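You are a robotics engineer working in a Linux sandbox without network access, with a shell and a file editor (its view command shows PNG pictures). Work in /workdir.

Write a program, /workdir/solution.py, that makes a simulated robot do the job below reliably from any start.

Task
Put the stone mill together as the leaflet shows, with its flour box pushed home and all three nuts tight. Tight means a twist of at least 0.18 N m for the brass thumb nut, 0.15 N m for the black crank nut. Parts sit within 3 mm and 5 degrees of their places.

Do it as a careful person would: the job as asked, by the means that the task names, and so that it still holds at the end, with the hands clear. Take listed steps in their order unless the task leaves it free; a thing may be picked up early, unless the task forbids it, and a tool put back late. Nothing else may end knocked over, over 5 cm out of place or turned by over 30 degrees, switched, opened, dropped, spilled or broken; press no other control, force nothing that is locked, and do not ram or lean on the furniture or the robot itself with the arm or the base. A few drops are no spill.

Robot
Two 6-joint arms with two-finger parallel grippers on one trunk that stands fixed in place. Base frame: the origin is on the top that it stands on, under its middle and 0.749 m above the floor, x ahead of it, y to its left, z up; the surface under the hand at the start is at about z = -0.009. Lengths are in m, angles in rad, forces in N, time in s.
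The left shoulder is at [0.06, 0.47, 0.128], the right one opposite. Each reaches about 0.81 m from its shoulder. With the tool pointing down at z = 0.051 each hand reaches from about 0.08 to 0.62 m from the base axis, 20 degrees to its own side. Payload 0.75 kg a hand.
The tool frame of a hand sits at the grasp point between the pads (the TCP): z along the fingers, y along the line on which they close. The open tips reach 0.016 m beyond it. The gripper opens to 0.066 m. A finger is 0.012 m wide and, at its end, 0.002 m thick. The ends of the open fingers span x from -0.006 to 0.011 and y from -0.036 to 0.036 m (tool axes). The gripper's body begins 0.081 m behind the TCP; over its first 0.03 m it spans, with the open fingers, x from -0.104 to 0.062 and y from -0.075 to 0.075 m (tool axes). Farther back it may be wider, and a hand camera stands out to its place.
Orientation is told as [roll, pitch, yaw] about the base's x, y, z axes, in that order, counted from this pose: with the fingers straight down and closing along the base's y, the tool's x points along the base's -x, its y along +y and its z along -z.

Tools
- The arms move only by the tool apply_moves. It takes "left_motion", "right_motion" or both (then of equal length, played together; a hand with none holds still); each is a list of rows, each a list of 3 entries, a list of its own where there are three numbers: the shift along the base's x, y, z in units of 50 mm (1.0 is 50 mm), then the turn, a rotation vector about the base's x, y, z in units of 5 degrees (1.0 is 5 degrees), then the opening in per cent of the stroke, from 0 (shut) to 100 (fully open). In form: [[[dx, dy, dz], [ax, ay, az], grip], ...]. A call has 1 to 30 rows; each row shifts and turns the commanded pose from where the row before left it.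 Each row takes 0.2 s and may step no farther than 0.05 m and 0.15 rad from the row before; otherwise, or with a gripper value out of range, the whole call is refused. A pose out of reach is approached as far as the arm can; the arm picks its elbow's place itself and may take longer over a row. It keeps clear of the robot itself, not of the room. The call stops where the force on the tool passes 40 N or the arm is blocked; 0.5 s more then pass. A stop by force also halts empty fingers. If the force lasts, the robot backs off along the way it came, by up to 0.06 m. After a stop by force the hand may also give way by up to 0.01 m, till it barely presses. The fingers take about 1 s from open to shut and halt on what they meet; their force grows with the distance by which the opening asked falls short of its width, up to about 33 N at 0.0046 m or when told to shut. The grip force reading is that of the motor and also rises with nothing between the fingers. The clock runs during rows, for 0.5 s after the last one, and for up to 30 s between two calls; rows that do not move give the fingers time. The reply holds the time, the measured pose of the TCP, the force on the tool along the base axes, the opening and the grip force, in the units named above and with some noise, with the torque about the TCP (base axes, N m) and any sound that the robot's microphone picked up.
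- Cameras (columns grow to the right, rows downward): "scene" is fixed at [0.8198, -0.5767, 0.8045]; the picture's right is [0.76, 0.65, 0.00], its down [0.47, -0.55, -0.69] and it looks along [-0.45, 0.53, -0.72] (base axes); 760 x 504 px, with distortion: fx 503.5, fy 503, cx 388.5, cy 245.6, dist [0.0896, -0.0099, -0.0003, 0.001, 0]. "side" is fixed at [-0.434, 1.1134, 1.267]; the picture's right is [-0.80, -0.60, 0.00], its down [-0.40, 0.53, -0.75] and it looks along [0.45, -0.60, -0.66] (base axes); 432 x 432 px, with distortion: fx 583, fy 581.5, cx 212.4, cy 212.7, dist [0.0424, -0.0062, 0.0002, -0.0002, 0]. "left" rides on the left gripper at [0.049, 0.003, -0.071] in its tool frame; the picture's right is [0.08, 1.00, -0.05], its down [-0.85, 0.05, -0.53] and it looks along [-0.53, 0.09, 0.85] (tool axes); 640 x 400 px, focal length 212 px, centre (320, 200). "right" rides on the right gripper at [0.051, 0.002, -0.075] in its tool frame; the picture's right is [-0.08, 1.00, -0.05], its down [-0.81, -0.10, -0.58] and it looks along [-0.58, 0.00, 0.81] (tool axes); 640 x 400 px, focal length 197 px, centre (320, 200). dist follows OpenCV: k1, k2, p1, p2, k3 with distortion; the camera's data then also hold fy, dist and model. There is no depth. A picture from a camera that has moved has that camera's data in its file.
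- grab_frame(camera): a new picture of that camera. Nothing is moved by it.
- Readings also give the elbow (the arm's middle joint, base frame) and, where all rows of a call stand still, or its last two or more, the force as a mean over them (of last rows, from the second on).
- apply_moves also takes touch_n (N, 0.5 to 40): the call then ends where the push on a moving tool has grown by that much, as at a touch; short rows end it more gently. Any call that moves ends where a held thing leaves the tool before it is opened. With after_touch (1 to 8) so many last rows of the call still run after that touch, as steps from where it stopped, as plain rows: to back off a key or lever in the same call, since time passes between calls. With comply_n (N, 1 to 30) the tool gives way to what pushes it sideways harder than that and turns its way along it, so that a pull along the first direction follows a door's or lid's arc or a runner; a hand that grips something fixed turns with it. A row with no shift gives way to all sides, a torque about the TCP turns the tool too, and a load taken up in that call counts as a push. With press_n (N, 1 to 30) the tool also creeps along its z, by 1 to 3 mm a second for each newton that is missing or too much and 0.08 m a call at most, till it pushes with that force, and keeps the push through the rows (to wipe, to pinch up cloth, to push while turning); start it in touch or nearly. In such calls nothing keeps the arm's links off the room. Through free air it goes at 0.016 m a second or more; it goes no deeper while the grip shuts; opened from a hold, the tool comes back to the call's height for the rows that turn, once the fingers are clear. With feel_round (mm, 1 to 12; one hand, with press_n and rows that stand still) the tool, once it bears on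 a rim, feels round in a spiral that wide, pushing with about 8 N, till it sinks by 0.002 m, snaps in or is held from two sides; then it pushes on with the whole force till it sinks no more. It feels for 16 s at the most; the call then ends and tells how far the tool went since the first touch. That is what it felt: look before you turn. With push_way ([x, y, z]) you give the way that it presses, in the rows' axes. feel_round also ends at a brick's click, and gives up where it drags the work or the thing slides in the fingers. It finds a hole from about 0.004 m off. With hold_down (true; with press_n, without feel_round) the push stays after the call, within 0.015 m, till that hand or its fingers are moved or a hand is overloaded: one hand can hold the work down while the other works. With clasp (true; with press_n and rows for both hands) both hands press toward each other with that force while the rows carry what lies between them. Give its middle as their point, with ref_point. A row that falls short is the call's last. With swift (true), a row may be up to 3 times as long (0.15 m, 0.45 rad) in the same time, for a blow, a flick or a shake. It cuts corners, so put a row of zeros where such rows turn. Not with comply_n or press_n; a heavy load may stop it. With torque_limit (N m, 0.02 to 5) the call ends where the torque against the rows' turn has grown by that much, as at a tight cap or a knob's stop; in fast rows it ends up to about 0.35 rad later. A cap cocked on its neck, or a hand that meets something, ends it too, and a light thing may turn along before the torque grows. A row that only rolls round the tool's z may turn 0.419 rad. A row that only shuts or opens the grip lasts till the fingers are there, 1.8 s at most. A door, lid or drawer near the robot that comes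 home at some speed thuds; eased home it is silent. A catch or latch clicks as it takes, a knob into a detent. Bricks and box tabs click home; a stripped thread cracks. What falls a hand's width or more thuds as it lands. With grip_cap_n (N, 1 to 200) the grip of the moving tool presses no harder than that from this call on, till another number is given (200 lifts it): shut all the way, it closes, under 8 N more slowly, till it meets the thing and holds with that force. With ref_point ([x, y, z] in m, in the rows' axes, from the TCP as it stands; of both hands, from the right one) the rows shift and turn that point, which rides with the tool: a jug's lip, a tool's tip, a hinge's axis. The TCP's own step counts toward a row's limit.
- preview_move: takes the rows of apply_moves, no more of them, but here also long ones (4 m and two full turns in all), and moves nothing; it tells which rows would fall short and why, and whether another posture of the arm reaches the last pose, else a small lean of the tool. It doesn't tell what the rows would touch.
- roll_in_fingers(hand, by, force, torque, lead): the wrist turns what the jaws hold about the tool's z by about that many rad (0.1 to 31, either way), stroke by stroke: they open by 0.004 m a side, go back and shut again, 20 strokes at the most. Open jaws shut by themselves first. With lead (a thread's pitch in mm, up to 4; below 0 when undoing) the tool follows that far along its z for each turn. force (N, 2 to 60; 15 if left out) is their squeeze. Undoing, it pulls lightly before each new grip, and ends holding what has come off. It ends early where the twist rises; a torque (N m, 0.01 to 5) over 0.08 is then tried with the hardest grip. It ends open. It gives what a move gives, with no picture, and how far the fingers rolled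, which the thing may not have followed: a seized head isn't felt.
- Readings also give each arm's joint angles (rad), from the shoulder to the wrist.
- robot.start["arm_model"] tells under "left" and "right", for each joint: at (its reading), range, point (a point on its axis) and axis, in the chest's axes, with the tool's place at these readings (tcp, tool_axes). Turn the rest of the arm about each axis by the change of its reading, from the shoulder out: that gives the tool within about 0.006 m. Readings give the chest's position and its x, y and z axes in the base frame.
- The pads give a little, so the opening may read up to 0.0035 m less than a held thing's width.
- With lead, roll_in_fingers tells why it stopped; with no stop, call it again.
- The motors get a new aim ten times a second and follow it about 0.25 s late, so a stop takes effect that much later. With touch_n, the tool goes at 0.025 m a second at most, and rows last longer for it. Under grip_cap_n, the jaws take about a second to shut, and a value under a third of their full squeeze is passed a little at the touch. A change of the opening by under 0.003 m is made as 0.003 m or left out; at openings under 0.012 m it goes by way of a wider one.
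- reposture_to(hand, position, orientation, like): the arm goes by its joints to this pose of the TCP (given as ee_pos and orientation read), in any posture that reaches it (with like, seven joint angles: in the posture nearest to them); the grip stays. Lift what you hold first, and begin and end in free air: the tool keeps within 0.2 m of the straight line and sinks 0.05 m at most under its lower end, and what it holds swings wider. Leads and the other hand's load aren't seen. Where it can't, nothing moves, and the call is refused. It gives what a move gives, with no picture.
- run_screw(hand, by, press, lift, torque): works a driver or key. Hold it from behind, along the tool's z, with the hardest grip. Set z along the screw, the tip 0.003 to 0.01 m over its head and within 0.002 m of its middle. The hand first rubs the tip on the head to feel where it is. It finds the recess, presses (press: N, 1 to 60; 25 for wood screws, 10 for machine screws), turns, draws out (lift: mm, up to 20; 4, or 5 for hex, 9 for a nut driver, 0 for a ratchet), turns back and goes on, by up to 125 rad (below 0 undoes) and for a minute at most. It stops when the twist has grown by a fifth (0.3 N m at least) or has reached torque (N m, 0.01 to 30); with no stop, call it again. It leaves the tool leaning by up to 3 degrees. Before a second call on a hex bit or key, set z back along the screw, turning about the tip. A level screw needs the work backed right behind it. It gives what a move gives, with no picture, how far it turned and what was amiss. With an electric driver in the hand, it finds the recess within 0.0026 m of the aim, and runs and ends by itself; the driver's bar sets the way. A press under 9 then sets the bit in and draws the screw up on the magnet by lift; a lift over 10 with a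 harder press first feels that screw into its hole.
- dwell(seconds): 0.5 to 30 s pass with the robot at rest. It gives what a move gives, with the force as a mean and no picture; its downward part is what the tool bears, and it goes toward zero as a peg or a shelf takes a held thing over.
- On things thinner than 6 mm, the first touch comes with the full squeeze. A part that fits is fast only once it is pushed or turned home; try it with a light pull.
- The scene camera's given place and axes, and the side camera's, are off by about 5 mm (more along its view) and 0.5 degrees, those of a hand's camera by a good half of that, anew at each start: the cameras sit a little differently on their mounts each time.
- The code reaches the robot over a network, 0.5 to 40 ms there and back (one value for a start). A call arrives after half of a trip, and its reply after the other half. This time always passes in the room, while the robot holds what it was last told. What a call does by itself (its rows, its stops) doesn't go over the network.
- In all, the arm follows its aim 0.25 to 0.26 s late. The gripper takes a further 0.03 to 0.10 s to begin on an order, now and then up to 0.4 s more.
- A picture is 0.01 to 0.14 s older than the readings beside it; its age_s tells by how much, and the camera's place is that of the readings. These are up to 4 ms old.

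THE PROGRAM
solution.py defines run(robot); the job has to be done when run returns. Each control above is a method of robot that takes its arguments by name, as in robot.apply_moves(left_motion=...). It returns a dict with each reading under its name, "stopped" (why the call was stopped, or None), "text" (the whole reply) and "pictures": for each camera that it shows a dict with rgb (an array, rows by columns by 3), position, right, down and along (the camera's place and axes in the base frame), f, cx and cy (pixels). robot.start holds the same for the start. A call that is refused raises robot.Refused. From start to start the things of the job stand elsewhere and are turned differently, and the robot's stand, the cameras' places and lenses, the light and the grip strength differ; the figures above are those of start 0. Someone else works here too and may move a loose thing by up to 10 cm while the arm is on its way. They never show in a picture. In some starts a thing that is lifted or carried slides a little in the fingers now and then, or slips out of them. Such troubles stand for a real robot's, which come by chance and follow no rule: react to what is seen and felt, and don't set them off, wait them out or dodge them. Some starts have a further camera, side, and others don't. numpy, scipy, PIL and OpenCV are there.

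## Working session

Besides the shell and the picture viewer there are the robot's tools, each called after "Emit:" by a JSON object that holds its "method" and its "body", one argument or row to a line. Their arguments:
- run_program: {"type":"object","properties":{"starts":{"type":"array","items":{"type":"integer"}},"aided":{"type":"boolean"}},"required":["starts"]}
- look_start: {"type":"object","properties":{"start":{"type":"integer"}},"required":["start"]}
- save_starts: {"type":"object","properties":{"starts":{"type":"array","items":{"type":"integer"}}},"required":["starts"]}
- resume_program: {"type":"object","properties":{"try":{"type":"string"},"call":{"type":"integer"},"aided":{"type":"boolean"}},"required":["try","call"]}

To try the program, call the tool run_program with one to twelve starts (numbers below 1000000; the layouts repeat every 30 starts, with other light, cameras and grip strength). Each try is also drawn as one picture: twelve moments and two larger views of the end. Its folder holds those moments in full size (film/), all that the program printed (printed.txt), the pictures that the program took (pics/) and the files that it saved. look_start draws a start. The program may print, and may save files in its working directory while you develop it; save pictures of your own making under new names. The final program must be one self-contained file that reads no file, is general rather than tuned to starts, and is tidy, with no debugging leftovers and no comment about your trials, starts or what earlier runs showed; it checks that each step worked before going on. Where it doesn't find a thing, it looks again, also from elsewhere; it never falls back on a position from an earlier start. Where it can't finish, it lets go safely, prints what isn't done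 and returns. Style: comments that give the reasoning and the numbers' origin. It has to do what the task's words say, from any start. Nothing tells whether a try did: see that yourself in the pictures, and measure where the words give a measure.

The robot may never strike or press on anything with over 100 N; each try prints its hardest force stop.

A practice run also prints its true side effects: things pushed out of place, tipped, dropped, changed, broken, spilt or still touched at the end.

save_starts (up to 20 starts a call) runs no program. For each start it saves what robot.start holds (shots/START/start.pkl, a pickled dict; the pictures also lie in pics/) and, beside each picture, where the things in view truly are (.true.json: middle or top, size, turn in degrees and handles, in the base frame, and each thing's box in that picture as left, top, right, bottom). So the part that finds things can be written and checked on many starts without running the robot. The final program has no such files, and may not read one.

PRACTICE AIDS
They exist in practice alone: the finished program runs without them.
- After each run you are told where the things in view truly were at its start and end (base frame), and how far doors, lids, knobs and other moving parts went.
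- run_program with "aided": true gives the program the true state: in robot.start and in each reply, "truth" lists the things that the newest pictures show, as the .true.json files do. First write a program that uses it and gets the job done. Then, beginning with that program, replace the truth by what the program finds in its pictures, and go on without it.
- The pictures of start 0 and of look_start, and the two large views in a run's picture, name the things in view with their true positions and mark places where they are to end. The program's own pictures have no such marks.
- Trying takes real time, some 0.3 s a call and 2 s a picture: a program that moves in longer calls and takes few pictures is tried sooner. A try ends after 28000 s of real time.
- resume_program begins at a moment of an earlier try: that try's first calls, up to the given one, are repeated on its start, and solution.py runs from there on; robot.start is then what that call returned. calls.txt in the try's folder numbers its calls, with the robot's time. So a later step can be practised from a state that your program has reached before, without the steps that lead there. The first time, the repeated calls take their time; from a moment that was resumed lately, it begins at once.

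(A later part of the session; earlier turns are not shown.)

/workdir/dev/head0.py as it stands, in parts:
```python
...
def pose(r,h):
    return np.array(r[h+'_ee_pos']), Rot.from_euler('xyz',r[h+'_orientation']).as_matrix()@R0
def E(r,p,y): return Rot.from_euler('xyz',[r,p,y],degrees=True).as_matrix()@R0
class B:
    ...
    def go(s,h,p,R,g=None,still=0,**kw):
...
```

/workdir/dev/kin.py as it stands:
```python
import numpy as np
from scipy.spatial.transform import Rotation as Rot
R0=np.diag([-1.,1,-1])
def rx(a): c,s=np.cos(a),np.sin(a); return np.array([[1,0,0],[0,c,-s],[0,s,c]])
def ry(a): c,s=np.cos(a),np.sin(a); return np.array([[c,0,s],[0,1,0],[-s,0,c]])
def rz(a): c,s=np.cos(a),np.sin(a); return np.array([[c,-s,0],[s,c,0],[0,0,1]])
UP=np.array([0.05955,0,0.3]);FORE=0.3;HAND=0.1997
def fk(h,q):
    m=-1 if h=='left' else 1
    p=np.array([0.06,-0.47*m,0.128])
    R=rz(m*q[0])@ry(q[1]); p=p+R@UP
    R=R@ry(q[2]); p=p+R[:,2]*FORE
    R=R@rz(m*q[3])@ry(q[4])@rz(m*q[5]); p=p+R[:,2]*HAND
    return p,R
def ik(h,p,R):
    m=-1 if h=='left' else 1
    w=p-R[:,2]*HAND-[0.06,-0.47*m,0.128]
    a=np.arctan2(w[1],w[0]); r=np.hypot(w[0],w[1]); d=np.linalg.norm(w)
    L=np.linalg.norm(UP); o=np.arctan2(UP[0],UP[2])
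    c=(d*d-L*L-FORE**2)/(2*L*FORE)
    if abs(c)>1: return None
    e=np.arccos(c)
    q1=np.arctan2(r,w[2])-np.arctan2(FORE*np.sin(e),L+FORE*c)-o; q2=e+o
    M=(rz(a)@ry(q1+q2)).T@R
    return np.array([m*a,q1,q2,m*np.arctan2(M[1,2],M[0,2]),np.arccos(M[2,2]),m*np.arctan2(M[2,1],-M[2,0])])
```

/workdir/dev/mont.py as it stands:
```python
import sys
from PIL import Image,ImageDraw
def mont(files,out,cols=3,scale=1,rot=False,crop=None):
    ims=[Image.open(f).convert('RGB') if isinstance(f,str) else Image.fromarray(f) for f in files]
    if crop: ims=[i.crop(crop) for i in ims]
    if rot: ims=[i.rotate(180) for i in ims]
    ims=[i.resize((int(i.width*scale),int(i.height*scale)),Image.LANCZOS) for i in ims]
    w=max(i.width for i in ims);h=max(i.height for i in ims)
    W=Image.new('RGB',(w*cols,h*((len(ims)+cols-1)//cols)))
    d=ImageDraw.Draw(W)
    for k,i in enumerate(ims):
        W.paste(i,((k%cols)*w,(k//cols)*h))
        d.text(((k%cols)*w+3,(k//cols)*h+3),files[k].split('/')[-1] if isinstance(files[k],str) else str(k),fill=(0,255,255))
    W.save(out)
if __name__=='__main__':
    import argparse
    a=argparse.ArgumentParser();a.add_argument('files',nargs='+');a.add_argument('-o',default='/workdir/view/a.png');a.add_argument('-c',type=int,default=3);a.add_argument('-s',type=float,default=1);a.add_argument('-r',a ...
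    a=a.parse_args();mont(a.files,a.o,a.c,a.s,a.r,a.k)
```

Emit:
{"method": "run_program", "body": {
  "starts": [0,4,7]
}}

```text
start 0: the program ran to its end; ended at 140 s after 143 calls; force stops 0; side effects: none; picture: runs/006_start0/film.png
truly, at the start (base frame, m): flour box middle [0.604, 0.006, 0.011], turned -133.0 degrees; brass bush middle [0.44, -0.2, 0.003], turned 37.0 degrees; grey bed stone middle [0.32, -0.365, -0.001], turned 54.0 degrees; steel spindle middle [0.475, -0.097, 0.072], turned -111.0 degrees; beige runner stone middle [0.11, -0.035, 0.001], turned 163.0 degrees; stone casing middle [0.222, 0.402, 0.014], turned 19.0 degrees; wooden hopper middle [0.337, -0.079, 0.013], turned -36.0 degrees; black pillar middle [0.466, 0.071, 0.014], turned 143.0 degrees; black pillar middle [0.232, 0.197, 0.014], turned 14.0 degrees; green bridge middle [0.319, -0.226, -0.004], turned 154.0 degrees; orange crank middle [0.531, -0.348, 0.018], turned 5.0 degrees; brass thumb nut middle [0.128, -0.279, -0.001], turned -39.0 degrees; brass thumb nut middle [0.268, 0.054, -0.001], turned -40.0 degrees; black crank nut middle [0.311, 0.251, 0.0], turned 162.0 degrees; spindle block middle [0.475, -0.097, 0.004], turned -75.0 degrees
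truly, at the end (base frame, m): flour box middle [0.604, 0.006, 0.011], turned -133.0 degrees; brass bush middle [0.44, -0.2, 0.003], turned 37.0 degrees; grey bed stone middle [0.32, -0.365, -0.001], turned 54.0 degrees; steel spindle middle [0.475, -0.097, 0.072], turned -111.0 degrees; beige runner stone middle [0.11, -0.035, 0.001], turned 163.0 degrees; stone casing middle [0.222, 0.402, 0.014], turned 19.0 degrees; wooden hopper middle [0.337, -0.079, 0.013], turned -36.0 degrees; black pillar middle [0.466, 0.071, 0.014], turned 143.0 degrees; black pillar middle [0.232, 0.197, 0.014], turned 14.0 degrees; green bridge middle [0.319, -0.226, -0.004], turned 154.0 degrees; orange crank middle [0.531, -0.348, 0.018], turned 5.0 degrees; brass thumb nut middle [0.128, -0.279, -0.001], turned -39.0 degrees; brass thumb nut middle [0.268, 0.054, -0.001], turned -40.0 degrees; black crank nut middle [0.311, 0.251, 0.0], turned 162.0 degrees; spindle block middle [0.475, -0.097, 0.004], turned -75.0 degrees

GO [ 0.2533 -0.0037  0.2505] err [  0.2   2.3 -14.5] [-2.15 -0.18 -0.09] None [7.6, 20.3, 6.8] [1.25, 0.325, 0.0, 1.143, -0.183, 1.393, 1.738]
GO [0.2364 0.0033 0.2437] err [  0.6   3.  -14. ] [-1.56 -0.25 -0.48] None [6.5, 19.5, 6.9] [1.267, 0.319, 0.0, 1.168, -0.136, 1.361, 1.566]
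GO [ 0.3364 -0.0541  0.2268] err [-2.6  0.5 -0.9] [-0.73  1.7   0.4 ] None [-12.6, -14.1, -8.3] [0.909, 0.323, 0.0, 1.171, 0.202, 1.414, -1.461]
GO [ 0.2526 -0.0946  0.2403] err [ 1.4  3.1 -7. ] [-0.22  0.48  0.25] None [8.1, 13.0, 3.8] [1.101, -0.016, 0.0, 1.614, -0.009, 1.182, 0.681]
GO [ 0.2449 -0.0213  0.2457] err [ 1.   0.2 -0.1] [-0.4  -1.14  0.5 ] None [-6.9, -18.9, -9.6] [1.196, 0.368, 0.0, 1.012, -0.042, 1.621, 1.6]
GO [ 0.2421 -0.0105  0.2492] err [-0.1  0.7  0.5] [ 0.04  1.45 -0.3 ] None [-6.7, -19.2, -11.0] [1.22, 0.428, 0.0, 0.904, -0.066, 1.686, -0.367]
GO [ 0.3483 -0.1083  0.2447] err [ 1.4  4.1 -9.6] [-2.49  2.44  0.35] None [13.0, 12.9, 6.6] [0.794, 0.171, 0.0, 1.375, 0.26, 1.319, -1.806]
GO [ 0.25 -0.47  0.3 ] err [-0.4  2.3  1.9] [1.08 0.52 0.8 ] None [1.6, 1.0, -7.4] [-0.009, -0.518, 0.0, 1.806, 0.019, 1.862, -0.017]
GO [0.3  0.04 0.26] err [0.5 3.6 0.4] [-0.8   0.11  0.12] None [-13.2, 23.1, -15.6] [1.054, 0.546, 0.0, 0.66, 0.009, 1.923, 1.058]
GO [ 0.3  -0.14  0.33] err [-1.5 -0.2 -1.5] [0.1  0.97 0.66] None [-8.1, -7.0, -5.2] [0.552, -0.244, 0.0, 1.885, 1.108, 1.063, -1.379]
GO [0.3  0.04 0.26] err [1.1 2.3 0.7] [-0.92 -0.    0.11] None [-12.8, 24.7, -15.6] [1.054, 0.553, 0.0, 0.646, 0.009, 1.929, 1.058]
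GO [0.3  0.04 0.26] err [-0.5  3.   3. ] [-0.61  0.93  0.6 ] None [-14.0, 24.7, -15.8] [1.052, 0.571, 0.0, 0.609, 0.021, 1.962, 0.283]
GO [0.3  0.04 0.26] err [0.  3.  3.8] [0.51 1.89 0.63] None [-13.1, 27.2, -15.7] [1.049, 0.616, 0.0, 0.524, 0.026, 2.025, -0.501]
GO [0.3  0.04 0.26] err [-0.5  3.1  4.1] [1.41 1.83 0.46] None [-5.7, 8.9, -4.4] [1.054, 0.641, 0.0, 0.478, 0.017, 2.061, -1.288]
GO [0.3  0.04 0.26] err [0.3 2.8 3.6] [2.4  0.98 0.41] None [-12.2, 21.1, -12.8] [1.061, 0.663, 0.0, 0.44, -0.007, 2.084, -2.079]
GO [0.3  0.04 0.26] err [0.5 2.5 3.9] [2.4  0.98 0.19] None [-8.6, 17.5, -9.2] [1.061, 0.665, 0.0, 0.433, -0.007, 2.087, -2.08]
GO [0.3  0.04 0.26] err [  0.8  -1.1 -11.9] [ 1.9   2.91 -0.36] None [17.0, -28.7, 14.6] [1.051, 0.642, 0.0, 0.536, 0.03, 2.019, -0.515]
GO [0.3  0.04 0.26] err [  1.3  -0.9 -11.9] [ 0.92  0.97 -0.24] None [1.0, -0.6, -5.0] [1.058, 0.592, 0.0, 0.623, 0.009, 1.948, 1.056]
real 133.66595792770386 1799087589.5462186

start 4: the program ran to its end; ended at 139 s after 143 calls; force stops 0; side effects: none; picture: runs/006_start4/film.png
truly, at the start (base frame, m): flour box middle [0.261, 0.496, 0.02], turned -37.0 degrees; brass bush middle [0.182, -0.009, 0.012], turned -111.0 degrees; grey bed stone middle [0.394, -0.17, 0.008], turned 84.0 degrees; steel spindle middle [0.456, -0.048, 0.081], turned -7.0 degrees; beige runner stone middle [0.091, 0.222, 0.009], turned -149.0 degrees; stone casing middle [0.355, 0.299, 0.022], turned -171.0 degrees; wooden hopper middle [0.306, -0.057, 0.022], turned 11.0 degrees; black pillar middle [0.249, 0.258, 0.022], turned 59.0 degrees; black pillar middle [0.391, 0.45, 0.022], turned 123.0 degrees; green bridge middle [0.462, 0.065, 0.004], turned 134.0 degrees; orange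 crank middle [0.087, -0.295, 0.026], turned 74.0 degrees; brass thumb nut middle [0.046, -0.088, 0.007], turned 87.0 degrees; brass thumb nut middle [0.413, -0.234, 0.007], turned 17.0 degrees; black crank nut middle [0.132, 0.293, 0.009], turned 81.0 degrees; spindle block middle [0.456, -0.048, 0.013], turned -42.0 degrees
truly, at the end (base frame, m): flour box middle [0.261, 0.496, 0.02], turned -37.0 degrees; brass bush middle [0.182, -0.009, 0.012], turned -111.0 degrees; grey bed stone middle [0.394, -0.17, 0.008], turned 84.0 degrees; steel spindle middle [0.456, -0.048, 0.081], turned -7.0 degrees; beige runner stone middle [0.091, 0.222, 0.009], turned -149.0 degrees; stone casing middle [0.355, 0.299, 0.022], turned -171.0 degrees; wooden hopper middle [0.306, -0.057, 0.022], turned 11.0 degrees; black pillar middle [0.249, 0.258, 0.022], turned 59.0 degrees; black pillar middle [0.391, 0.45, 0.022], turned 123.0 degrees; green bridge middle [0.462, 0.065, 0.004], turned 134.0 degrees; orange crank middle [0.087, -0.295, 0.026], turned 74.0 degrees; brass thumb nut middle [0.046, -0.088, 0.007], turned 87.0 degrees; brass thumb nut middle [0.413, -0.234, 0.007], turned 17.0 degrees; black crank nut middle [0.132, 0.293, 0.009], turned 81.0 degrees; spindle block middle [0.456, -0.048, 0.013], turned -42.0 degrees
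 -0.0037  0.2505] err [  0.1   2.5 -14.2] [-2.15 -0.18 -0.09] None [6.7, 20.3, 7.7] [1.251, 0.326, 0.0, 1.138, -0.185, 1.396, 1.74]
GO [0.2364 0.0033 0.2437] err [  0.3   1.9 -12.2] [-1.44 -0.41 -0.57] None [5.7, 17.1, 3.9] [1.267, 0.314, 0.0, 1.169, -0.138, 1.361, 1.569]
GO [ 0.3364 -0.0541  0.2268] err [-2.1 -1.6  3.8] [-0.89  1.7   0.31] None [-11.3, -13.4, -8.4] [0.906, 0.321, 0.0, 1.159, 0.201, 1.431, -1.459]
GO [ 0.2526 -0.0946  0.2403] err [ 1.5  2.8 -5.5] [-0.16  0.75  0.64] None [7.1, 12.9, 4.0] [1.098, -0.016, 0.0, 1.609, -0.002, 1.189, 0.67]
GO [ 0.2449 -0.0213  0.2457] err [-0.3 -3.2  3.8] [ 0.19 -1.09  0.34] None [-6.4, -17.0, -9.1] [1.194, 0.347, 0.0, 1.031, -0.037, 1.614, 1.602]
GO [ 0.2421 -0.0105  0.2492] err [-0.6 -1.4  3.2] [-0.26  1.73 -0.05] None [-5.6, -15.7, -7.8] [1.218, 0.426, 0.0, 0.895, -0.063, 1.702, -0.372]
GO [ 0.3483 -0.1083  0.2447] err [  0.7   2.1 -11. ] [-2.58  2.61  0.72] None [13.1, 13.4, 6.0] [0.791, 0.168, 0.0, 1.384, 0.264, 1.321, -1.817]
GO [ 0.25 -0.47  0.3 ] err [1.2 1.2 2.5] [1.2  0.69 0.68] None [2.2, 0.1, -7.5] [-0.016, -0.51, 0.0, 1.799, 0.023, 1.866, -0.023]
GO [0.3  0.04 0.26] err [-1.8  3.9  0.9] [-0.52 -0.23  0.06] None [-10.9, 20.6, -11.9] [1.059, 0.543, 0.0, 0.665, 0.002, 1.923, 1.061]
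GO [ 0.3  -0.14  0.33] err [-3.1 -3.5  1.1] [-0.31  0.85  0.91] None [-7.4, -5.2, -5.6] [0.545, -0.255, 0.0, 1.88, 1.096, 1.077, -1.368]
GO [0.3  0.04 0.26] err [-1.3  3.4 -0.5] [-0.34 -0.11  0.11] None [-11.8, 21.7, -13.6] [1.061, 0.548, 0.0, 0.66, 0.002, 1.929, 1.063]
GO [0.3  0.04 0.26] err [-2.4  1.8  0.4] [-0.08  0.49  0.54] None [-11.9, 19.5, -11.0] [1.061, 0.569, 0.0, 0.621, 0.01, 1.955, 0.288]
GO [0.3  0.04 0.26] err [-1.8  1.2  0. ] [0.28 1.2  0.51] None [-12.5, 22.1, -13.1] [1.058, 0.592, 0.0, 0.581, 0.016, 1.983, -0.499]
GO [0.3  0.04 0.26] err [-2.2  1.9  0.7] [0.84 1.58 0.52] None [-9.7, 16.8, -10.4] [1.058, 0.606, 0.0, 0.557, 0.016, 2.005, -1.283]
GO [0.3  0.04 0.26] err [-0.6  1.9  0.9] [1.71 0.81 0.59] None [-7.5, 13.4, -6.6] [1.061, 0.625, 0.0, 0.518, -0.003, 2.03, -2.072]
GO [0.3  0.04 0.26] err [-0.6  1.9  0.9] [1.66 0.81 0.19] None [-8.9, 15.6, -8.2] [1.061, 0.625, 0.0, 0.518, -0.003, 2.03, -2.079]
GO [0.3  0.04 0.26] err [ -0.2  -1.3 -11.1] [ 1.39  2.   -0.62] None [5.2, -11.1, 5.1] [1.056, 0.618, 0.0, 0.576, 0.019, 1.988, -0.518]
GO [0.3  0.04 0.26] err [  1.6  -1.4 -17.1] [ 1.6   1.09 -0.02] None [4.1, -5.7, -2.0] [1.058, 0.6, 0.0, 0.63, 0.005, 1.946, 1.059]
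real 132.8222954273224 1799087599.8404982

start 7: the program ran to its end; ended at 141 s after 143 calls; force stops 0; side effects: none; picture: runs/006_start7/film.png
truly, at the start (base frame, m): flour box middle [0.091, 0.305, 0.01], turned -128.0 degrees; brass bush middle [0.436, 0.041, 0.003], turned 97.0 degrees; grey bed stone middle [0.282, -0.135, -0.001], turned -58.0 degrees; steel spindle middle [0.392, -0.107, 0.065], turned 69.0 degrees; beige runner stone middle [0.277, 0.307, 0.0], turned 6.0 degrees; stone casing middle [0.136, 0.024, 0.012], turned -106.0 degrees; wooden hopper middle [0.159, -0.272, 0.012], turned 96.0 degrees; black pillar middle [0.365, 0.315, 0.012], turned -121.0 degrees; black pillar middle [0.276, 0.447, 0.012], turned -33.0 degrees; green bridge middle [0.54, 0.025, -0.004], turned -25.0 degrees; orange crank middle [0.537, -0.103, 0.016], turned -57.0 degrees; brass thumb nut middle [0.616, -0.168, -0.002], turned -132.0 degrees; brass thumb nut middle [0.397, -0.387, -0.002], turned 117.0 degrees; black crank nut middle [0.455, -0.256, 0.0], turned -140.0 degrees; spindle block middle [0.392, -0.107, 0.004], turned -74.0 degrees; leaflet middle [0.596, 0.305, 0.13], turned -88.0 degrees
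truly, at the end (base frame, m): flour box middle [0.091, 0.305, 0.01], turned -128.0 degrees; brass bush middle [0.436, 0.041, 0.003], turned 97.0 degrees; grey bed stone middle [0.282, -0.135, -0.001], turned -58.0 degrees; steel spindle middle [0.392, -0.107, 0.065], turned 69.0 degrees; beige runner stone middle [0.277, 0.307, 0.0], turned 6.0 degrees; stone casing middle [0.136, 0.024, 0.012], turned -106.0 degrees; wooden hopper middle [0.159, -0.272, 0.012], turned 96.0 degrees; black pillar middle [0.365, 0.315, 0.012], turned -121.0 degrees; black pillar middle [0.276, 0.447, 0.012], turned -33.0 degrees; green bridge middle [0.54, 0.025, -0.004], turned -25.0 degrees; orange crank middle [0.537, -0.103, 0.016], turned -57.0 degrees; brass thumb nut middle [0.616, -0.168, -0.002], turned -132.0 degrees; brass thumb nut middle [0.397, -0.387, -0.002], turned 117.0 degrees; black crank nut middle [0.455, -0.256, 0.0], turned -140.0 degrees; spindle block middle [0.392, -0.107, 0.004], turned -74.0 degrees; leaflet middle [0.596, 0.305, 0.13], turned -88.0 degrees
1.367]
GO [ 0.2533 -0.0037  0.2505] err [ -1.1   4.3 -17.7] [-2.35  0.06 -0.06] None [7.9, 21.9, 7.4] [1.255, 0.333, 0.0, 1.138, -0.183, 1.395, 1.744]
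GO [0.2364 0.0033 0.2437] err [  1.2   2.9 -17.5] [-1.85 -0.39 -0.74] None [6.8, 23.7, 7.9] [1.267, 0.323, 0.0, 1.175, -0.14, 1.354, 1.573]
GO [ 0.3364 -0.0541  0.2268] err [-2.3  1.4  0. ] [-0.73  1.7   0.29] None [-12.8, -15.1, -9.1] [0.909, 0.326, 0.0, 1.164, 0.202, 1.419, -1.459]
GO [ 0.2526 -0.0946  0.2403] err [ 1.4  4.1 -8.6] [-0.37  0.42  0.32] None [8.6, 14.6, 3.8] [1.105, -0.01, 0.0, 1.614, -0.014, 1.18, 0.682]
GO [ 0.2449 -0.0213  0.2457] err [ 1.  -1.5 -1.2] [-0.23 -1.03  0.22] None [-6.8, -18.2, -10.8] [1.194, 0.36, 0.0, 1.03, -0.04, 1.611, 1.604]
GO [ 0.2421 -0.0105  0.2492] err [-0.4  1.2  0.7] [ 0.15  1.39 -0.07] None [-7.2, -22.3, -12.1] [1.222, 0.428, 0.0, 0.904, -0.066, 1.684, -0.368]
GO [ 0.3483 -0.1083  0.2447] err [  1.1   4.7 -11.9] [-1.98  2.52  0.63] None [11.2, 12.7, 3.8] [0.792, 0.169, 0.0, 1.388, 0.271, 1.306, -1.819]
GO [ 0.25 -0.47  0.3 ] err [ 1.6  4.5 -1.3] [0.8  0.58 0.68] None [2.8, 0.3, -7.7] [0.009, -0.515, 0.0, 1.817, 0.016, 1.85, 0.0]
GO [0.3  0.04 0.26] err [-1.5  5.   5.4] [-0.8   0.11  0.17] None [-11.6, 19.7, -13.4] [1.056, 0.546, 0.0, 0.642, 0.009, 1.941, 1.061]
GO [ 0.3  -0.14  0.33] err [-1.6 -0.7  1.1] [-0.01  1.02  0.82] None [-7.7, -7.9, -5.3] [0.55, -0.248, 0.0, 1.88, 1.103, 1.068, -1.37]
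GO [0.3  0.04 0.26] err [-0.7  3.5  5.9] [-0.92 -0.    0.17] None [-12.7, 22.8, -14.0] [1.056, 0.557, 0.0, 0.623, 0.009, 1.95, 1.063]
GO [0.3  0.04 0.26] err [-1.2  3.1  5.4] [-0.65  1.05  0.6 ] None [-13.6, 22.4, -14.8] [1.052, 0.576, 0.0, 0.592, 0.024, 1.974, 0.284]
GO [0.3  0.04 0.26] err [-1.1  1.2  3.7] [0.28 1.89 0.51] None [-7.4, 12.4, -7.3] [1.051, 0.618, 0.0, 0.524, 0.03, 2.021, -0.499]
GO [0.3  0.04 0.26] err [0.  1.6 5. ] [1.21 1.79 0.4 ] None [-8.3, 13.1, -7.2] [1.052, 0.653, 0.0, 0.454, 0.019, 2.068, -1.288]
GO [0.3  0.04 0.26] err [0.7 1.8 3.1] [2.28 1.1  0.7 ] None [0.2, 0.5, 1.8] [1.061, 0.67, 0.0, 0.428, -0.003, 2.087, -2.073]
GO [0.3  0.04 0.26] err [ 0.4  0.5 -1. ] [2.69 1.21 0.35] None [5.2, -8.9, 6.2] [1.063, 0.672, 0.0, 0.44, -0.005, 2.08, -2.077]
GO [0.3  0.04 0.26] err [ 0.5 -0.9 -8.3] [ 1.49  2.52 -0.04] None [-4.9, 8.1, -11.2] [1.052, 0.637, 0.0, 0.532, 0.026, 2.018, -0.51]
GO [0.3  0.04 0.26] err [  1.7  -1.9 -11.2] [ 0.8   0.69 -0.29] None [15.0, -27.0, 12.4] [1.059, 0.597, 0.0, 0.614, 0.005, 1.95, 1.056]
real 133.67931079864502 1799087599.3690903
```

```bash
cd /workdir; ls runs; grep STEP runs/006*/printed.txt; grep -h stopped runs/00[678]*/printed.txt | cut -c1-300
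```

```text
003_start2
004_start2
005_start0
006_start0
006_start4
006_start7
runs/006_start0/printed.txt:STEP 0 [-10.5 -19.8  16.6  23.3   8.5 -18.3] [-10.5 -19.8  16.6  23.3   8.5 -18.3]
runs/006_start0/printed.txt:STEP 1 [ -5.  -15.1  13.8  24.5   6.1 -12.6] [ -9.  -19.1  17.8  20.5   2.1 -16.6]
runs/006_start0/printed.txt:STEP 2 [  0.7 -11.3   7.7  23.5  10.8  -6.3] [ -7.3 -19.3  15.7  15.5   2.8 -14.3]
runs/006_start0/printed.txt:STEP 3 [ 3.2 -4.1 -1.6 28.7 19.5 -4.1] [ -8.8 -16.1  10.4  16.7   7.5 -16.1]
runs/006_start0/printed.txt:STEP 4 [ 7.5  2.2 -8.5 29.8 21.6  1.3] [ -8.5 -13.8   7.5  13.8   5.6 -14.7]
runs/006_start0/printed.txt:STEP 5 [ 10.5  11.5 -19.3  35.9  32.6   4.1] [ -9.5  -8.5   0.7  15.9  12.6 -15.9]
runs/006_start0/printed.txt:STEP 6 [ 14.1  12.9 -19.1  40.1  32.6   7.3] [ -9.9 -11.1   4.9  16.1   8.6 -16.7]
runs/006_start0/printed.txt:STEP 7 [ 21.5  13.9 -16.6  41.9  30.2  15.8] [ -6.5 -14.1  11.4  13.9   2.2 -12.2]
runs/006_start0/printed.txt:STEP 8 [ 25.2  16.1 -17.2  45.5  30.3  18.3] [ -6.8 -15.9  14.8  13.5  -1.7 -13.7]
runs/006_start0/printed.txt:STEP 7 [ 24.7  17.9 -20.7  46.7  33.7  19.3] [ -3.3 -10.1   7.3  18.7   5.7  -8.7]
runs/006_start0/printed.txt:STEP 6 [ 18.   15.6 -17.3  49.6  27.5  10.2] [ -6.   -8.4   6.7  25.6   3.5 -13.8]
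runs/006_start0/printed.txt:STEP 5 [ 16.4  17.1 -18.2  40.4  23.    9.7] [ -3.6  -2.9   1.8  20.4   3.  -10.3]
runs/006_start0/printed.txt:STEP 4 [ 10.5  17.1 -18.6  39.9  23.8   4.3] [ -5.5   1.1  -2.6  23.9   7.8 -11.7]
runs/006_start0/printed.txt:STEP 3 [  7.7  16.4 -15.6  34.   20.5   1.1] [ -4.3   4.4  -3.6  22.    8.5 -10.9]
runs/006_start0/printed.txt:STEP 2 [  0.6  17.2 -11.3  32.   14.1  -4.3] [ -7.4   9.2  -3.3  24.    6.1 -12.3]
runs/006_start0/printed.txt:STEP 1 [ -3.   17.5 -10.3  25.9  11.9  -9.2] [ -7.   13.5  -6.3  21.9   7.9 -13.2]
runs/006_start0/printed.txt:STEP 0 [ -6.5  17.2  -9.6  26.1  11.5 -14.2] [ -6.5  17.2  -9.6  26.1  11.5 -14.2]
runs/006_start0/printed.txt:STEP -1 [ -8.2  18.5  -1.3  16.3   5.1 -15.8] [ -4.2  22.5  -5.3  20.3   9.1 -11.8]
runs/006_start0/printed.txt:STEP -2 [-14.2  18.3  -1.3  14.7   5.8 -20.9] [ -6.2  26.3  -9.3  22.7  13.8 -12.9]
runs/006_start0/printed.txt:STEP -3 [-17.9  16.6   1.9  13.7  -2.6 -23.7] [ -5.9  28.6 -10.1  25.7   9.4 -11.7]
runs/006_start0/printed.txt:STEP -4 [-22.6   6.6  15.4   9.4 -14.5 -35.1] [ -6.6  22.6  -0.6  25.4   1.5 -19.1]
runs/006_start0/printed.txt:STEP -5 [-29.5   5.4  17.2   8.4 -14.9 -43.7] [ -9.5  25.4  -2.8  28.4   5.1 -23.7]
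runs/006_start0/printed.txt:STEP -6 [-31.3  -2.   18.7   0.2 -16.  -44.8] [ -7.3  22.   -5.3  24.2   8.  -20.8]
runs/006_start0/printed.txt:STEP -7 [-36.   -4.7  21.3  -0.4 -17.9 -48.8] [ -8.   23.3  -6.7  27.6  10.1 -20.8]
runs/006_start0/printed.txt:STEP -8 [-37.4  -5.5  19.4  -7.3 -16.5 -53.3] [ -5.4  26.5 -12.6  24.7  15.5 -21.3]
runs/006_start0/printed.txt:STEP -7 [-37.8  -8.3  25.5  -4.1 -20.7 -52.5] [ -9.8  19.7  -2.5  23.9   7.3 -24.5]
runs/006_start0/printed.txt:STEP -6 [-33.   -7.7  25.2  -4.6 -22.7 -46.1] [ -9.   16.3   1.2  19.4   1.3 -22.1]
runs/006_start0/printed.txt:STEP -5 [-28.8  -8.   26.   -0.3 -20.3 -41.2] [ -8.8  12.    6.   19.7  -0.3 -21.2]
runs/006_start0/printed.txt:STEP -4 [-23.2  -6.8  22.1   1.2 -12.7 -37.1] [ -7.2   9.2   6.1  17.2   3.3 -21.1]
runs/006_start0/printed.txt:STEP -3 [-19.9  -7.3  21.2   3.3 -11.8 -31.5] [ -7.9   4.7   9.2  15.3   0.2 -19.5]
runs/006_start0/printed.txt:STEP -2 [-15.7  -6.6   6.8   9.2   2.3 -29.6] [ -7.7   1.4  -1.2  17.2  10.3 -21.6]
runs/006_start0/printed.txt:STEP -1 [ -8.6  -7.8   9.3  10.8   0.5 -22.7] [ -4.6  -3.8   5.3  14.8   4.5 -18.7]
runs/006_start0/printed.txt:STEP 0 [ -7.1  -7.4   5.7  23.2   4.9 -19.6] [ -7.1  -7.4   5.7  23.2   4.9 -19.6]
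runs/006_start0/printed.txt:STEP 1 [ -1.9  -7.1   4.9  22.    5.7 -14.5] [ -5.9 -11.1   8.9  18.    1.7 -18.5]
runs/006_start0/printed.txt:STEP 2 [ -0.4  -6.3   4.   25.3   6.9 -12.4] [ -8.4 -14.3  12.   17.3  -1.1 -20.4]
runs/006_start0/printed.txt:STEP 3 [  1.3   1.4  -6.3  31.8  18.9 -11.3] [-10.7 -10.6   5.7  19.8   6.9 -23.3]
runs/006_start0/printed.txt:STEP 4 [ 6.8  1.  -5.9 33.7 18.1 -5. ] [ -9.2 -15.   10.1  17.7   2.1 -21. ]
runs/006_start0/printed.txt:STEP 5 [ 11.2   9.7 -14.2  37.1  26.8  -0.8] [ -8.8 -10.3   5.8  17.1   6.8 -20.8]
runs/006_start0/printed.txt:STEP 6 [ 14.2  10.2 -13.   40.4  24.9   2.9] [ -9.8 -13.8  11.   16.4   0.9 -21.1]
runs/006_start0/printed.txt:STEP 7 [ 20.2  13.  -15.1  43.7  27.1   9.4] [ -7.8 -15.   12.9  15.7  -0.9 -18.6]
runs/006_start0/printed.txt:STEP 8 [ 21.8  22.1 -27.2  47.7  38.1  11.5] [-10.2  -9.9   4.8  15.7   6.1 -20.5]
runs/006_start4/printed.txt:STEP 0 [-6.3 -4.7  6.2 12.5  9.3 -4.8] [-6.3 -4.7  6.2 12.5  9.3 -4.8]
runs/006_start4/printed.txt:STEP 1 [-0.3 -5.   8.2  9.4  4.6 -4.4] [-4.3 -9.  12.2  5.4  0.6 -8.4]
runs/006_start4/printed.txt:STEP 2 [ 2.1 -3.   5.8 16.8  6.5 -0.2] [ -5.9 -11.   13.8   8.8  -1.5  -8.2]
runs/006_start4/printed.txt:STEP 3 [ 9.1 -2.2  6.8 16.   5.   8.4] [ -2.9 -14.2  18.8   4.   -7.   -3.6]
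runs/006_start4/printed.txt:STEP 4 [14.1  4.9  1.3 17.3 14.5 14.8] [ -1.9 -11.1  17.3   1.3  -1.5  -1.2]
runs/006_start4/printed.txt:STEP 5 [15.5  6.6  0.2 24.3 16.6 16.6] [ -4.5 -13.4  20.2   4.3  -3.4  -3.4]
runs/006_start4/printed.txt:STEP 6 [18.4  9.7 -2.2 35.9 16.8 15.7] [ -5.6 -14.3  21.8  11.9  -7.2  -8.3]
runs/006_start4/printed.txt:STEP 7 [22.2 12.3 -2.9 34.7 18.4 21.8] [ -5.8 -15.7  25.1   6.7  -9.6  -6.2]
runs/006_start4/printed.txt:STEP 8 [29.5 16.3 -8.9 36.1 21.8 27. ] [ -2.5 -15.7  23.1   4.1 -10.2  -5. ]
runs/006_start4/printed.txt:STEP 7 [ 29.9  18.7 -14.1  37.4  27.4  28.6] [ 1.9 -9.3 13.9  9.4 -0.6  0.6]
runs/006_start4/printed.txt:STEP 6 [ 21.   17.2 -11.9  38.1  24.5  20.2] [-3.  -6.8 12.1 14.1  0.5 -3.8]
runs/006_start4/printed.txt:STEP 5 [ 21.1  18.1 -13.1  26.5  23.9  21.1] [ 1.1 -1.9  6.9  6.5  3.9  1.1]
runs/006_start4/printed.txt:STEP 4 [17.8 17.1 -8.  24.5 15.3 17.2] [ 1.8  1.1  8.   8.5 -0.7  1.2]
runs/006_start4/printed.txt:STEP 3 [10.7 18.3 -8.1 26.3 13.7 10.2] [-1.3  6.3  3.9 14.3  1.7 -1.8]
runs/006_start4/printed.txt:STEP 2 [ 7.  19.  -2.8 25.3 10.3 -1.4] [-1.  11.   5.2 17.3  2.3 -9.4]
runs/006_start4/printed.txt:STEP 1 [ 3.8 18.   2.8 18.7  3.9 -3.4] [-0.2 14.   6.8 14.7 -0.1 -7.4]
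runs/006_start4/printed.txt:STEP 0 [ 1.7 18.6  4.6 12.   4.9 -5.5] [ 1.7 18.6  4.6 12.   4.9 -5.5]
runs/006_start4/printed.txt:STEP -1 [ -3.1  18.3  14.4  10.7  -8.6 -10. ] [ 0.9 22.3 10.4 14.7 -4.6 -6. ]
runs/006_start4/printed.txt:STEP -2 [ -9.   19.   16.5  10.6  -9.3 -15.1] [-1.  27.   8.5 18.6 -1.3 -7.1]
runs/006_start4/printed.txt:STEP -3 [-15.1  14.8  23.2   5.8 -18.8 -20.4] [-3.1 26.8 11.2 17.8 -6.8 -8.4]
runs/006_start4/printed.txt:STEP -4 [-16.9  14.7  24.    2.1 -19.4 -20.6] [-0.9 30.7  8.  18.1 -3.4 -4.6]
runs/006_start4/printed.txt:STEP -5 [-22.1   9.3  28.7  -2.4 -24.7 -25.5] [-2.1 29.3  8.7 17.6 -4.7 -5.5]
runs/006_start4/printed.txt:STEP -6 [-24.5   5.7  28.6  -9.5 -26.3 -28. ] [-0.5 29.7  4.6 14.5 -2.3 -4. ]
runs/006_start4/printed.txt:STEP -7 [-29.7   4.3  29.8 -12.5 -27.4 -35.3] [-1.7 32.3  1.8 15.5  0.6 -7.3]
runs/006_start4/printed.txt:STEP -8 [-32.9  -5.6  44.6 -16.1 -38.9 -37.7] [-0.9 26.4 12.6 15.9 -6.9 -5.7]
runs/006_start4/printed.txt:STEP -7 [-31.4  -4.9  43.1 -19.3 -37.  -36.2] [-3.4 23.1 15.1  8.7 -9.  -8.2]
runs/006_start4/printed.txt:STEP -6 [-28.   -5.8  43.9 -16.4 -32.4 -33.5] [-4.  18.2 19.9  7.6 -8.4 -9.5]
runs/006_start4/printed.txt:STEP -5 [-26.1  -5.9  43.6 -12.2 -31.2 -31.6] [ -6.1  14.1  23.6   7.8 -11.2 -11.6]
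runs/006_start4/printed.txt:STEP -4 [-20.8  -4.7  36.4  -8.  -21.9 -23.9] [-4.8 11.3 20.4  8.  -5.9 -7.9]
runs/006_start4/printed.txt:STEP -3 [-15.7  -5.   32.1  -5.8 -17.9 -20.8] [-3.7  7.  20.1  6.2 -5.9 -8.8]
runs/006_start4/printed.txt:STEP -2 [-13.   -5.7  34.4  -0.2 -20.2 -16.5] [ -5.    2.3  26.4   7.8 -12.2  -8.5]
runs/006_start4/printed.txt:STEP -1 [ -8.1  -5.   25.1   1.8 -11.  -12.1] [-4.1 -1.  21.1  5.8 -7.  -8.1]
runs/006_start4/printed.txt:STEP 0 [-5.4 -5.2 14.8  8.2 -1.5 -7.9] [-5.4 -5.2 14.8  8.2 -1.5 -7.9]
runs/006_start4/printed.txt:STEP 1 [-3.5 -5.8 16.6 15.8 -1.1 -4.1] [-7.5 -9.8 20.6 11.8 -5.1 -8.1]
runs/006_start4/printed.txt:STEP 2 [ 4.4 -5.2 13.7 15.6  1.2  2.9] [ -3.6 -13.2  21.7   7.6  -6.8  -5.1]
runs/006_start4/printed.txt:STEP 3 [ 7.9 -3.3 13.4 16.4  0.3  6.1] [ -4.1 -15.3  25.4   4.4 -11.7  -5.9]
runs/006_start4/printed.txt:STEP 4 [ 8.4  3.9  4.6 28.4  9.3  7.1] [ -7.6 -12.1  20.6  12.4  -6.7  -8.9]
runs/006_start4/printed.txt:STEP 5 [13.9  6.1  3.5 27.7  9.4 14.3] [ -6.1 -13.9  23.5   7.7 -10.6  -5.7]
runs/006_start4/printed.txt:STEP 6 [17.4  9.6 -1.5 27.9 15.  17.4] [ -6.6 -14.4  22.5   3.9  -9.   -6.6]
runs/006_start4/printed.txt:STEP 7 [20.9 12.5 -3.5 37.8 19.8 22.4] [ -7.1 -15.5  24.5   9.8  -8.2  -5.6]
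runs/006_start4/printed.txt:STEP 8 [25.8 16.1 -7.4 40.6 20.9 26. ] [ -6.2 -15.9  24.6   8.6 -11.1  -6. ]
runs/006_start7/printed.txt:STEP 0 [ -7.5 -14.7  10.2  20.4  10.7 -11.2] [ -7.5 -14.7  10.2  20.4  10.7 -11.2]
runs/006_start7/printed.txt:STEP 1 [ -3.9  -8.6   0.5  23.5  12.1 -11.1] [ -7.9 -12.6   4.5  19.5   8.1 -15.1]
runs/006_start7/printed.txt:STEP 2 [ 0.8 -5.7 -2.5 26.8 14.1 -6.2] [ -7.2 -13.7   5.5  18.8   6.1 -14.2]
runs/006_start7/printed.txt:STEP 3 [ 5.8 -6.  -1.3 26.5 12.2  0.4] [ -6.2 -18.   10.7  14.5   0.2 -11.6]
runs/006_start7/printed.txt:STEP 4 [  8.    3.1 -12.7  33.7  23.6   0.2] [ -8.  -12.9   3.3  17.7   7.6 -15.8]
runs/006_start7/printed.txt:STEP 5 [ 11.2   3.1 -12.4  38.5  23.5   5.3] [ -8.8 -16.9   7.6  18.5   3.5 -14.7]
runs/006_start7/printed.txt:STEP 6 [ 17.5  10.3 -15.5  39.2  27.5  10.6] [ -6.5 -13.7   8.5  15.2   3.5 -13.4]
runs/006_start7/printed.txt:STEP 7 [ 19.6  12.3 -16.7  43.2  27.3  13.3] [ -8.4 -15.7  11.3  15.2  -0.7 -14.7]
runs/006_start7/printed.txt:STEP 8 [ 26.2  19.9 -25.9  47.6  38.8  16.5] [ -5.8 -12.1   6.1  15.6   6.8 -15.5]
runs/006_start7/printed.txt:STEP 7 [ 24.4  19.7 -25.7  48.9  36.   18. ] [ -3.6  -8.3   2.3  20.9   8.  -10. ]
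runs/006_start7/printed.txt:STEP 6 [ 15.8  18.5 -23.3  50.5  30.4   7.6] [ -8.2  -5.5   0.7  26.5   6.4 -16.4]
runs/006_start7/printed.txt:STEP 5 [ 12.6  18.2 -23.9  47.5  31.6   5.4] [ -7.4  -1.8  -3.9  27.5  11.6 -14.6]
runs/006_start7/printed.txt:STEP 4 [  9.3  18.7 -24.6  42.1  31.7   4.1] [ -6.7   2.7  -8.6  26.1  15.7 -11.9]
runs/006_start7/printed.txt:STEP 3 [  8.6  19.3 -25.3  31.4  32.6   2.1] [ -3.4   7.3 -13.3  19.4  20.6  -9.9]
runs/006_start7/printed.txt:STEP 2 [  3.2  18.6 -18.5  27.8  20.3  -1.2] [ -4.8  10.6 -10.5  19.8  12.3  -9.2]
runs/006_start7/printed.txt:STEP 1 [ -1.1  18.3 -17.1  27.5  19.4  -4.9] [ -5.1  14.3 -13.1  23.5  15.4  -8.9]
runs/006_start7/printed.txt:STEP 0 [-2.4 17.8 -7.3 22.6 12.9 -7.1] [-2.4 17.8 -7.3 22.6 12.9 -7.1]
runs/006_start7/printed.txt:STEP -1 [-6.7 18.1  4.8 14.8  2.  -7.7] [-2.7 22.1  0.8 18.8  6.  -3.7]
runs/006_start7/printed.txt:STEP -2 [-13.9  16.    8.2  16.7  -2.  -16.7] [-5.9 24.   0.2 24.7  6.  -8.7]
runs/006_start7/printed.txt:STEP -3 [-16.1  13.6   5.2  12.1   1.7 -27.9] [ -4.1  25.6  -6.8  24.1  13.7 -15.9]
runs/006_start7/printed.txt:STEP -4 [-22.2   6.8  12.9  10.8 -10.5 -32.8] [ -6.2  22.8  -3.1  26.8   5.5 -16.8]
runs/006_start7/printed.txt:STEP -5 [-25.9   4.   14.6   5.2 -10.8 -36.1] [ -5.9  24.   -5.4  25.2   9.2 -16.1]
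runs/006_start7/printed.txt:STEP -6 [-28.    2.   13.4  -1.8  -9.7 -36.8] [ -4.   26.  -10.6  22.2  14.3 -12.8]
runs/006_start7/printed.txt:STEP -7 [-32.9   1.2  14.5  -5.9 -11.1 -43.3] [ -4.9  29.2 -13.5  22.1  16.9 -15.3]
runs/006_start7/printed.txt:STEP -8 [-37.9  -4.1  18.3  -7.5 -18.5 -45.4] [ -5.9  27.9 -13.7  24.5  13.5 -13.4]
runs/006_start7/printed.txt:STEP -7 [-37.6  -5.3  22.4  -6.  -19.8 -43.5] [ -9.6  22.7  -5.6  22.    8.2 -15.5]
runs/006_start7/printed.txt:STEP -6 [-32.5  -4.1  20.4  -4.4 -17.2 -39.6] [ -8.5  19.9  -3.6  19.6   6.8 -15.6]
runs/006_start7/printed.txt:STEP -5 [-28.6  -3.7  19.1  -4.  -16.4 -36.4] [ -8.6  16.3  -0.9  16.    3.6 -16.4]
runs/006_start7/printed.txt:STEP -4 [-24.2  -3.3  19.4   2.4 -11.6 -32. ] [ -8.2  12.7   3.4  18.4   4.4 -16. ]
runs/006_start7/printed.txt:STEP -3 [-18.8  -4.9  21.1   3.3 -11.9 -25.6] [ -6.8   7.1   9.1  15.3   0.1 -13.6]
runs/006_start7/printed.txt:STEP -2 [-18.4  -3.7  13.5  11.4  -5.9 -27.1] [-10.4   4.3   5.5  19.4   2.1 -19.1]
runs/006_start7/printed.txt:STEP -1 [-13.7  -4.6  12.2  15.1  -1.7 -25.4] [ -9.7  -0.6   8.2  19.1   2.3 -21.4]
runs/006_start7/printed.txt:STEP 0 [ -8.8  -2.8   4.3  15.8   6.2 -19.1] [ -8.8  -2.8   4.3  15.8   6.2 -19.1]
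runs/006_start7/printed.txt:STEP 1 [ -7.7  -5.    7.9  28.1   4.  -19.4] [-11.7  -9.   11.9  24.1  -0.  -23.4]
runs/006_start7/printed.txt:STEP 2 [ -1.5  -3.8   6.8  28.2   3.7 -12.8] [ -9.5 -11.8  14.8  20.2  -4.3 -20.8]
runs/006_start7/printed.txt:STEP 3 [  0.7  -2.4  -1.6  32.7  13.3 -10.3] [-11.3 -14.4  10.4  20.7   1.3 -22.3]
runs/006_start7/printed.txt:STEP 4 [ 6.1 -1.2 -2.2 36.9 13.1 -3.9] [ -9.9 -17.2  13.8  20.9  -2.9 -19.9]
runs/006_start7/printed.txt:STEP 5 [ 8.5  6.  -9.8 39.6 23.2 -2.3] [-11.5 -14.   10.2  19.6   3.2 -22.3]
runs/006_start7/printed.txt:STEP 6 [ 12.9   8.3 -12.9  42.8  24.8   2.5] [-11.1 -15.7  11.1  18.8   0.8 -21.5]
runs/006_start7/printed.txt:STEP 7 [ 18.8  14.3 -18.9  44.2  29.   16.9] [ -9.2 -13.7   9.1  16.2   1.  -11.1]
runs/006_start7/printed.txt:STEP 8 [ 25.7  19.2 -23.1  44.8  33.2  22.4] [ -6.3 -12.8   8.9  12.8   1.2  -9.6]
```

```bash
cd /workdir; python3 dev/mont.py -r -c 3 -s 1 $(ls runs/006_start4/pics/*right.png | tail -8)
cat dev/kin.py dev/head0.py > solution.py; cat >> solution.py <<'E'
import sys
def run(robot):
    sys.stdout=open('out.txt','w')
    b=B(robot)
    h='left'
    b.go('right',[0.25,-0.45,0.3],E(0,0,0))
    p=np.array([0.35,0.1,0.24]);R=E(0,-25,-45)
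    b.go(h,p,R)
    def rep(tag,f,n=12):
        A=[]
        for i in range(n):
            r=f(i); A.append(np.r_[(pose(r,h)[0]-p)*1000,(ik(h,*pose(r,h))-ik(h,p,R))*1000])
        print('#',tag,'t',r['t']); print('\n'.join('# '+' '.join('%6.1f'%x for x in a) for a in np.array(A).T[[0,1,2,3,6,8]]))
        print('#',[l for l in r['text'].split('\n') if not l.startswith(('left_','right_','chest','t:','left joints'))])
    Z=[[0,0,0],[0,0,0],100]
    rep('dwell',lambda i:robot.dwell(seconds=1))
    rep('zero1',lambda i:robot.apply_moves(left_motion=[Z]))
    rep('zero8',lambda i:robot.apply_moves(left_motion=[Z]*8))
    rep('other',lambda i:robot.apply_moves(right_motion=[Z]))
    U=[[0,0,.2],[0,0,0],100];D=[[0,0,-.2],[0,0,0],100]
    rep('updown',lambda i:robot.apply_moves(left_motion=[U]*3+[D]*3))
    rep('updown+2',lambda i:robot.apply_moves(left_motion=[U]*3+[D]*3+[Z]*3))
    rep('touch',lambda i:robot.apply_moves(left_motion=[U]*3+[D]*3,touch_n=40))
    rep('comply',lambda i:robot.apply_moves(left_motion=[Z],comply_n=30))
    rep('swift',lambda i:robot.apply_moves(left_motion=[Z],swift=True))
    o=Rot.from_matrix(R@R0).as_euler('xyz')
    rep('repost',lambda i:robot.reposture_to(hand=h,position=list(p),orientation=list(o)))
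    print('#',robot.preview_move(left_motion=[[[5,0,0],[0,0,0],100]]))
    r=robot.apply_moves(left_motion=[[[0,-1,0],[0,0,0],100]]*3); print(r['text']); print(r.keys())
    sys.stdout.close()
    sys.stdout=sys.__stdout__
E
```

```text
(no output)
```

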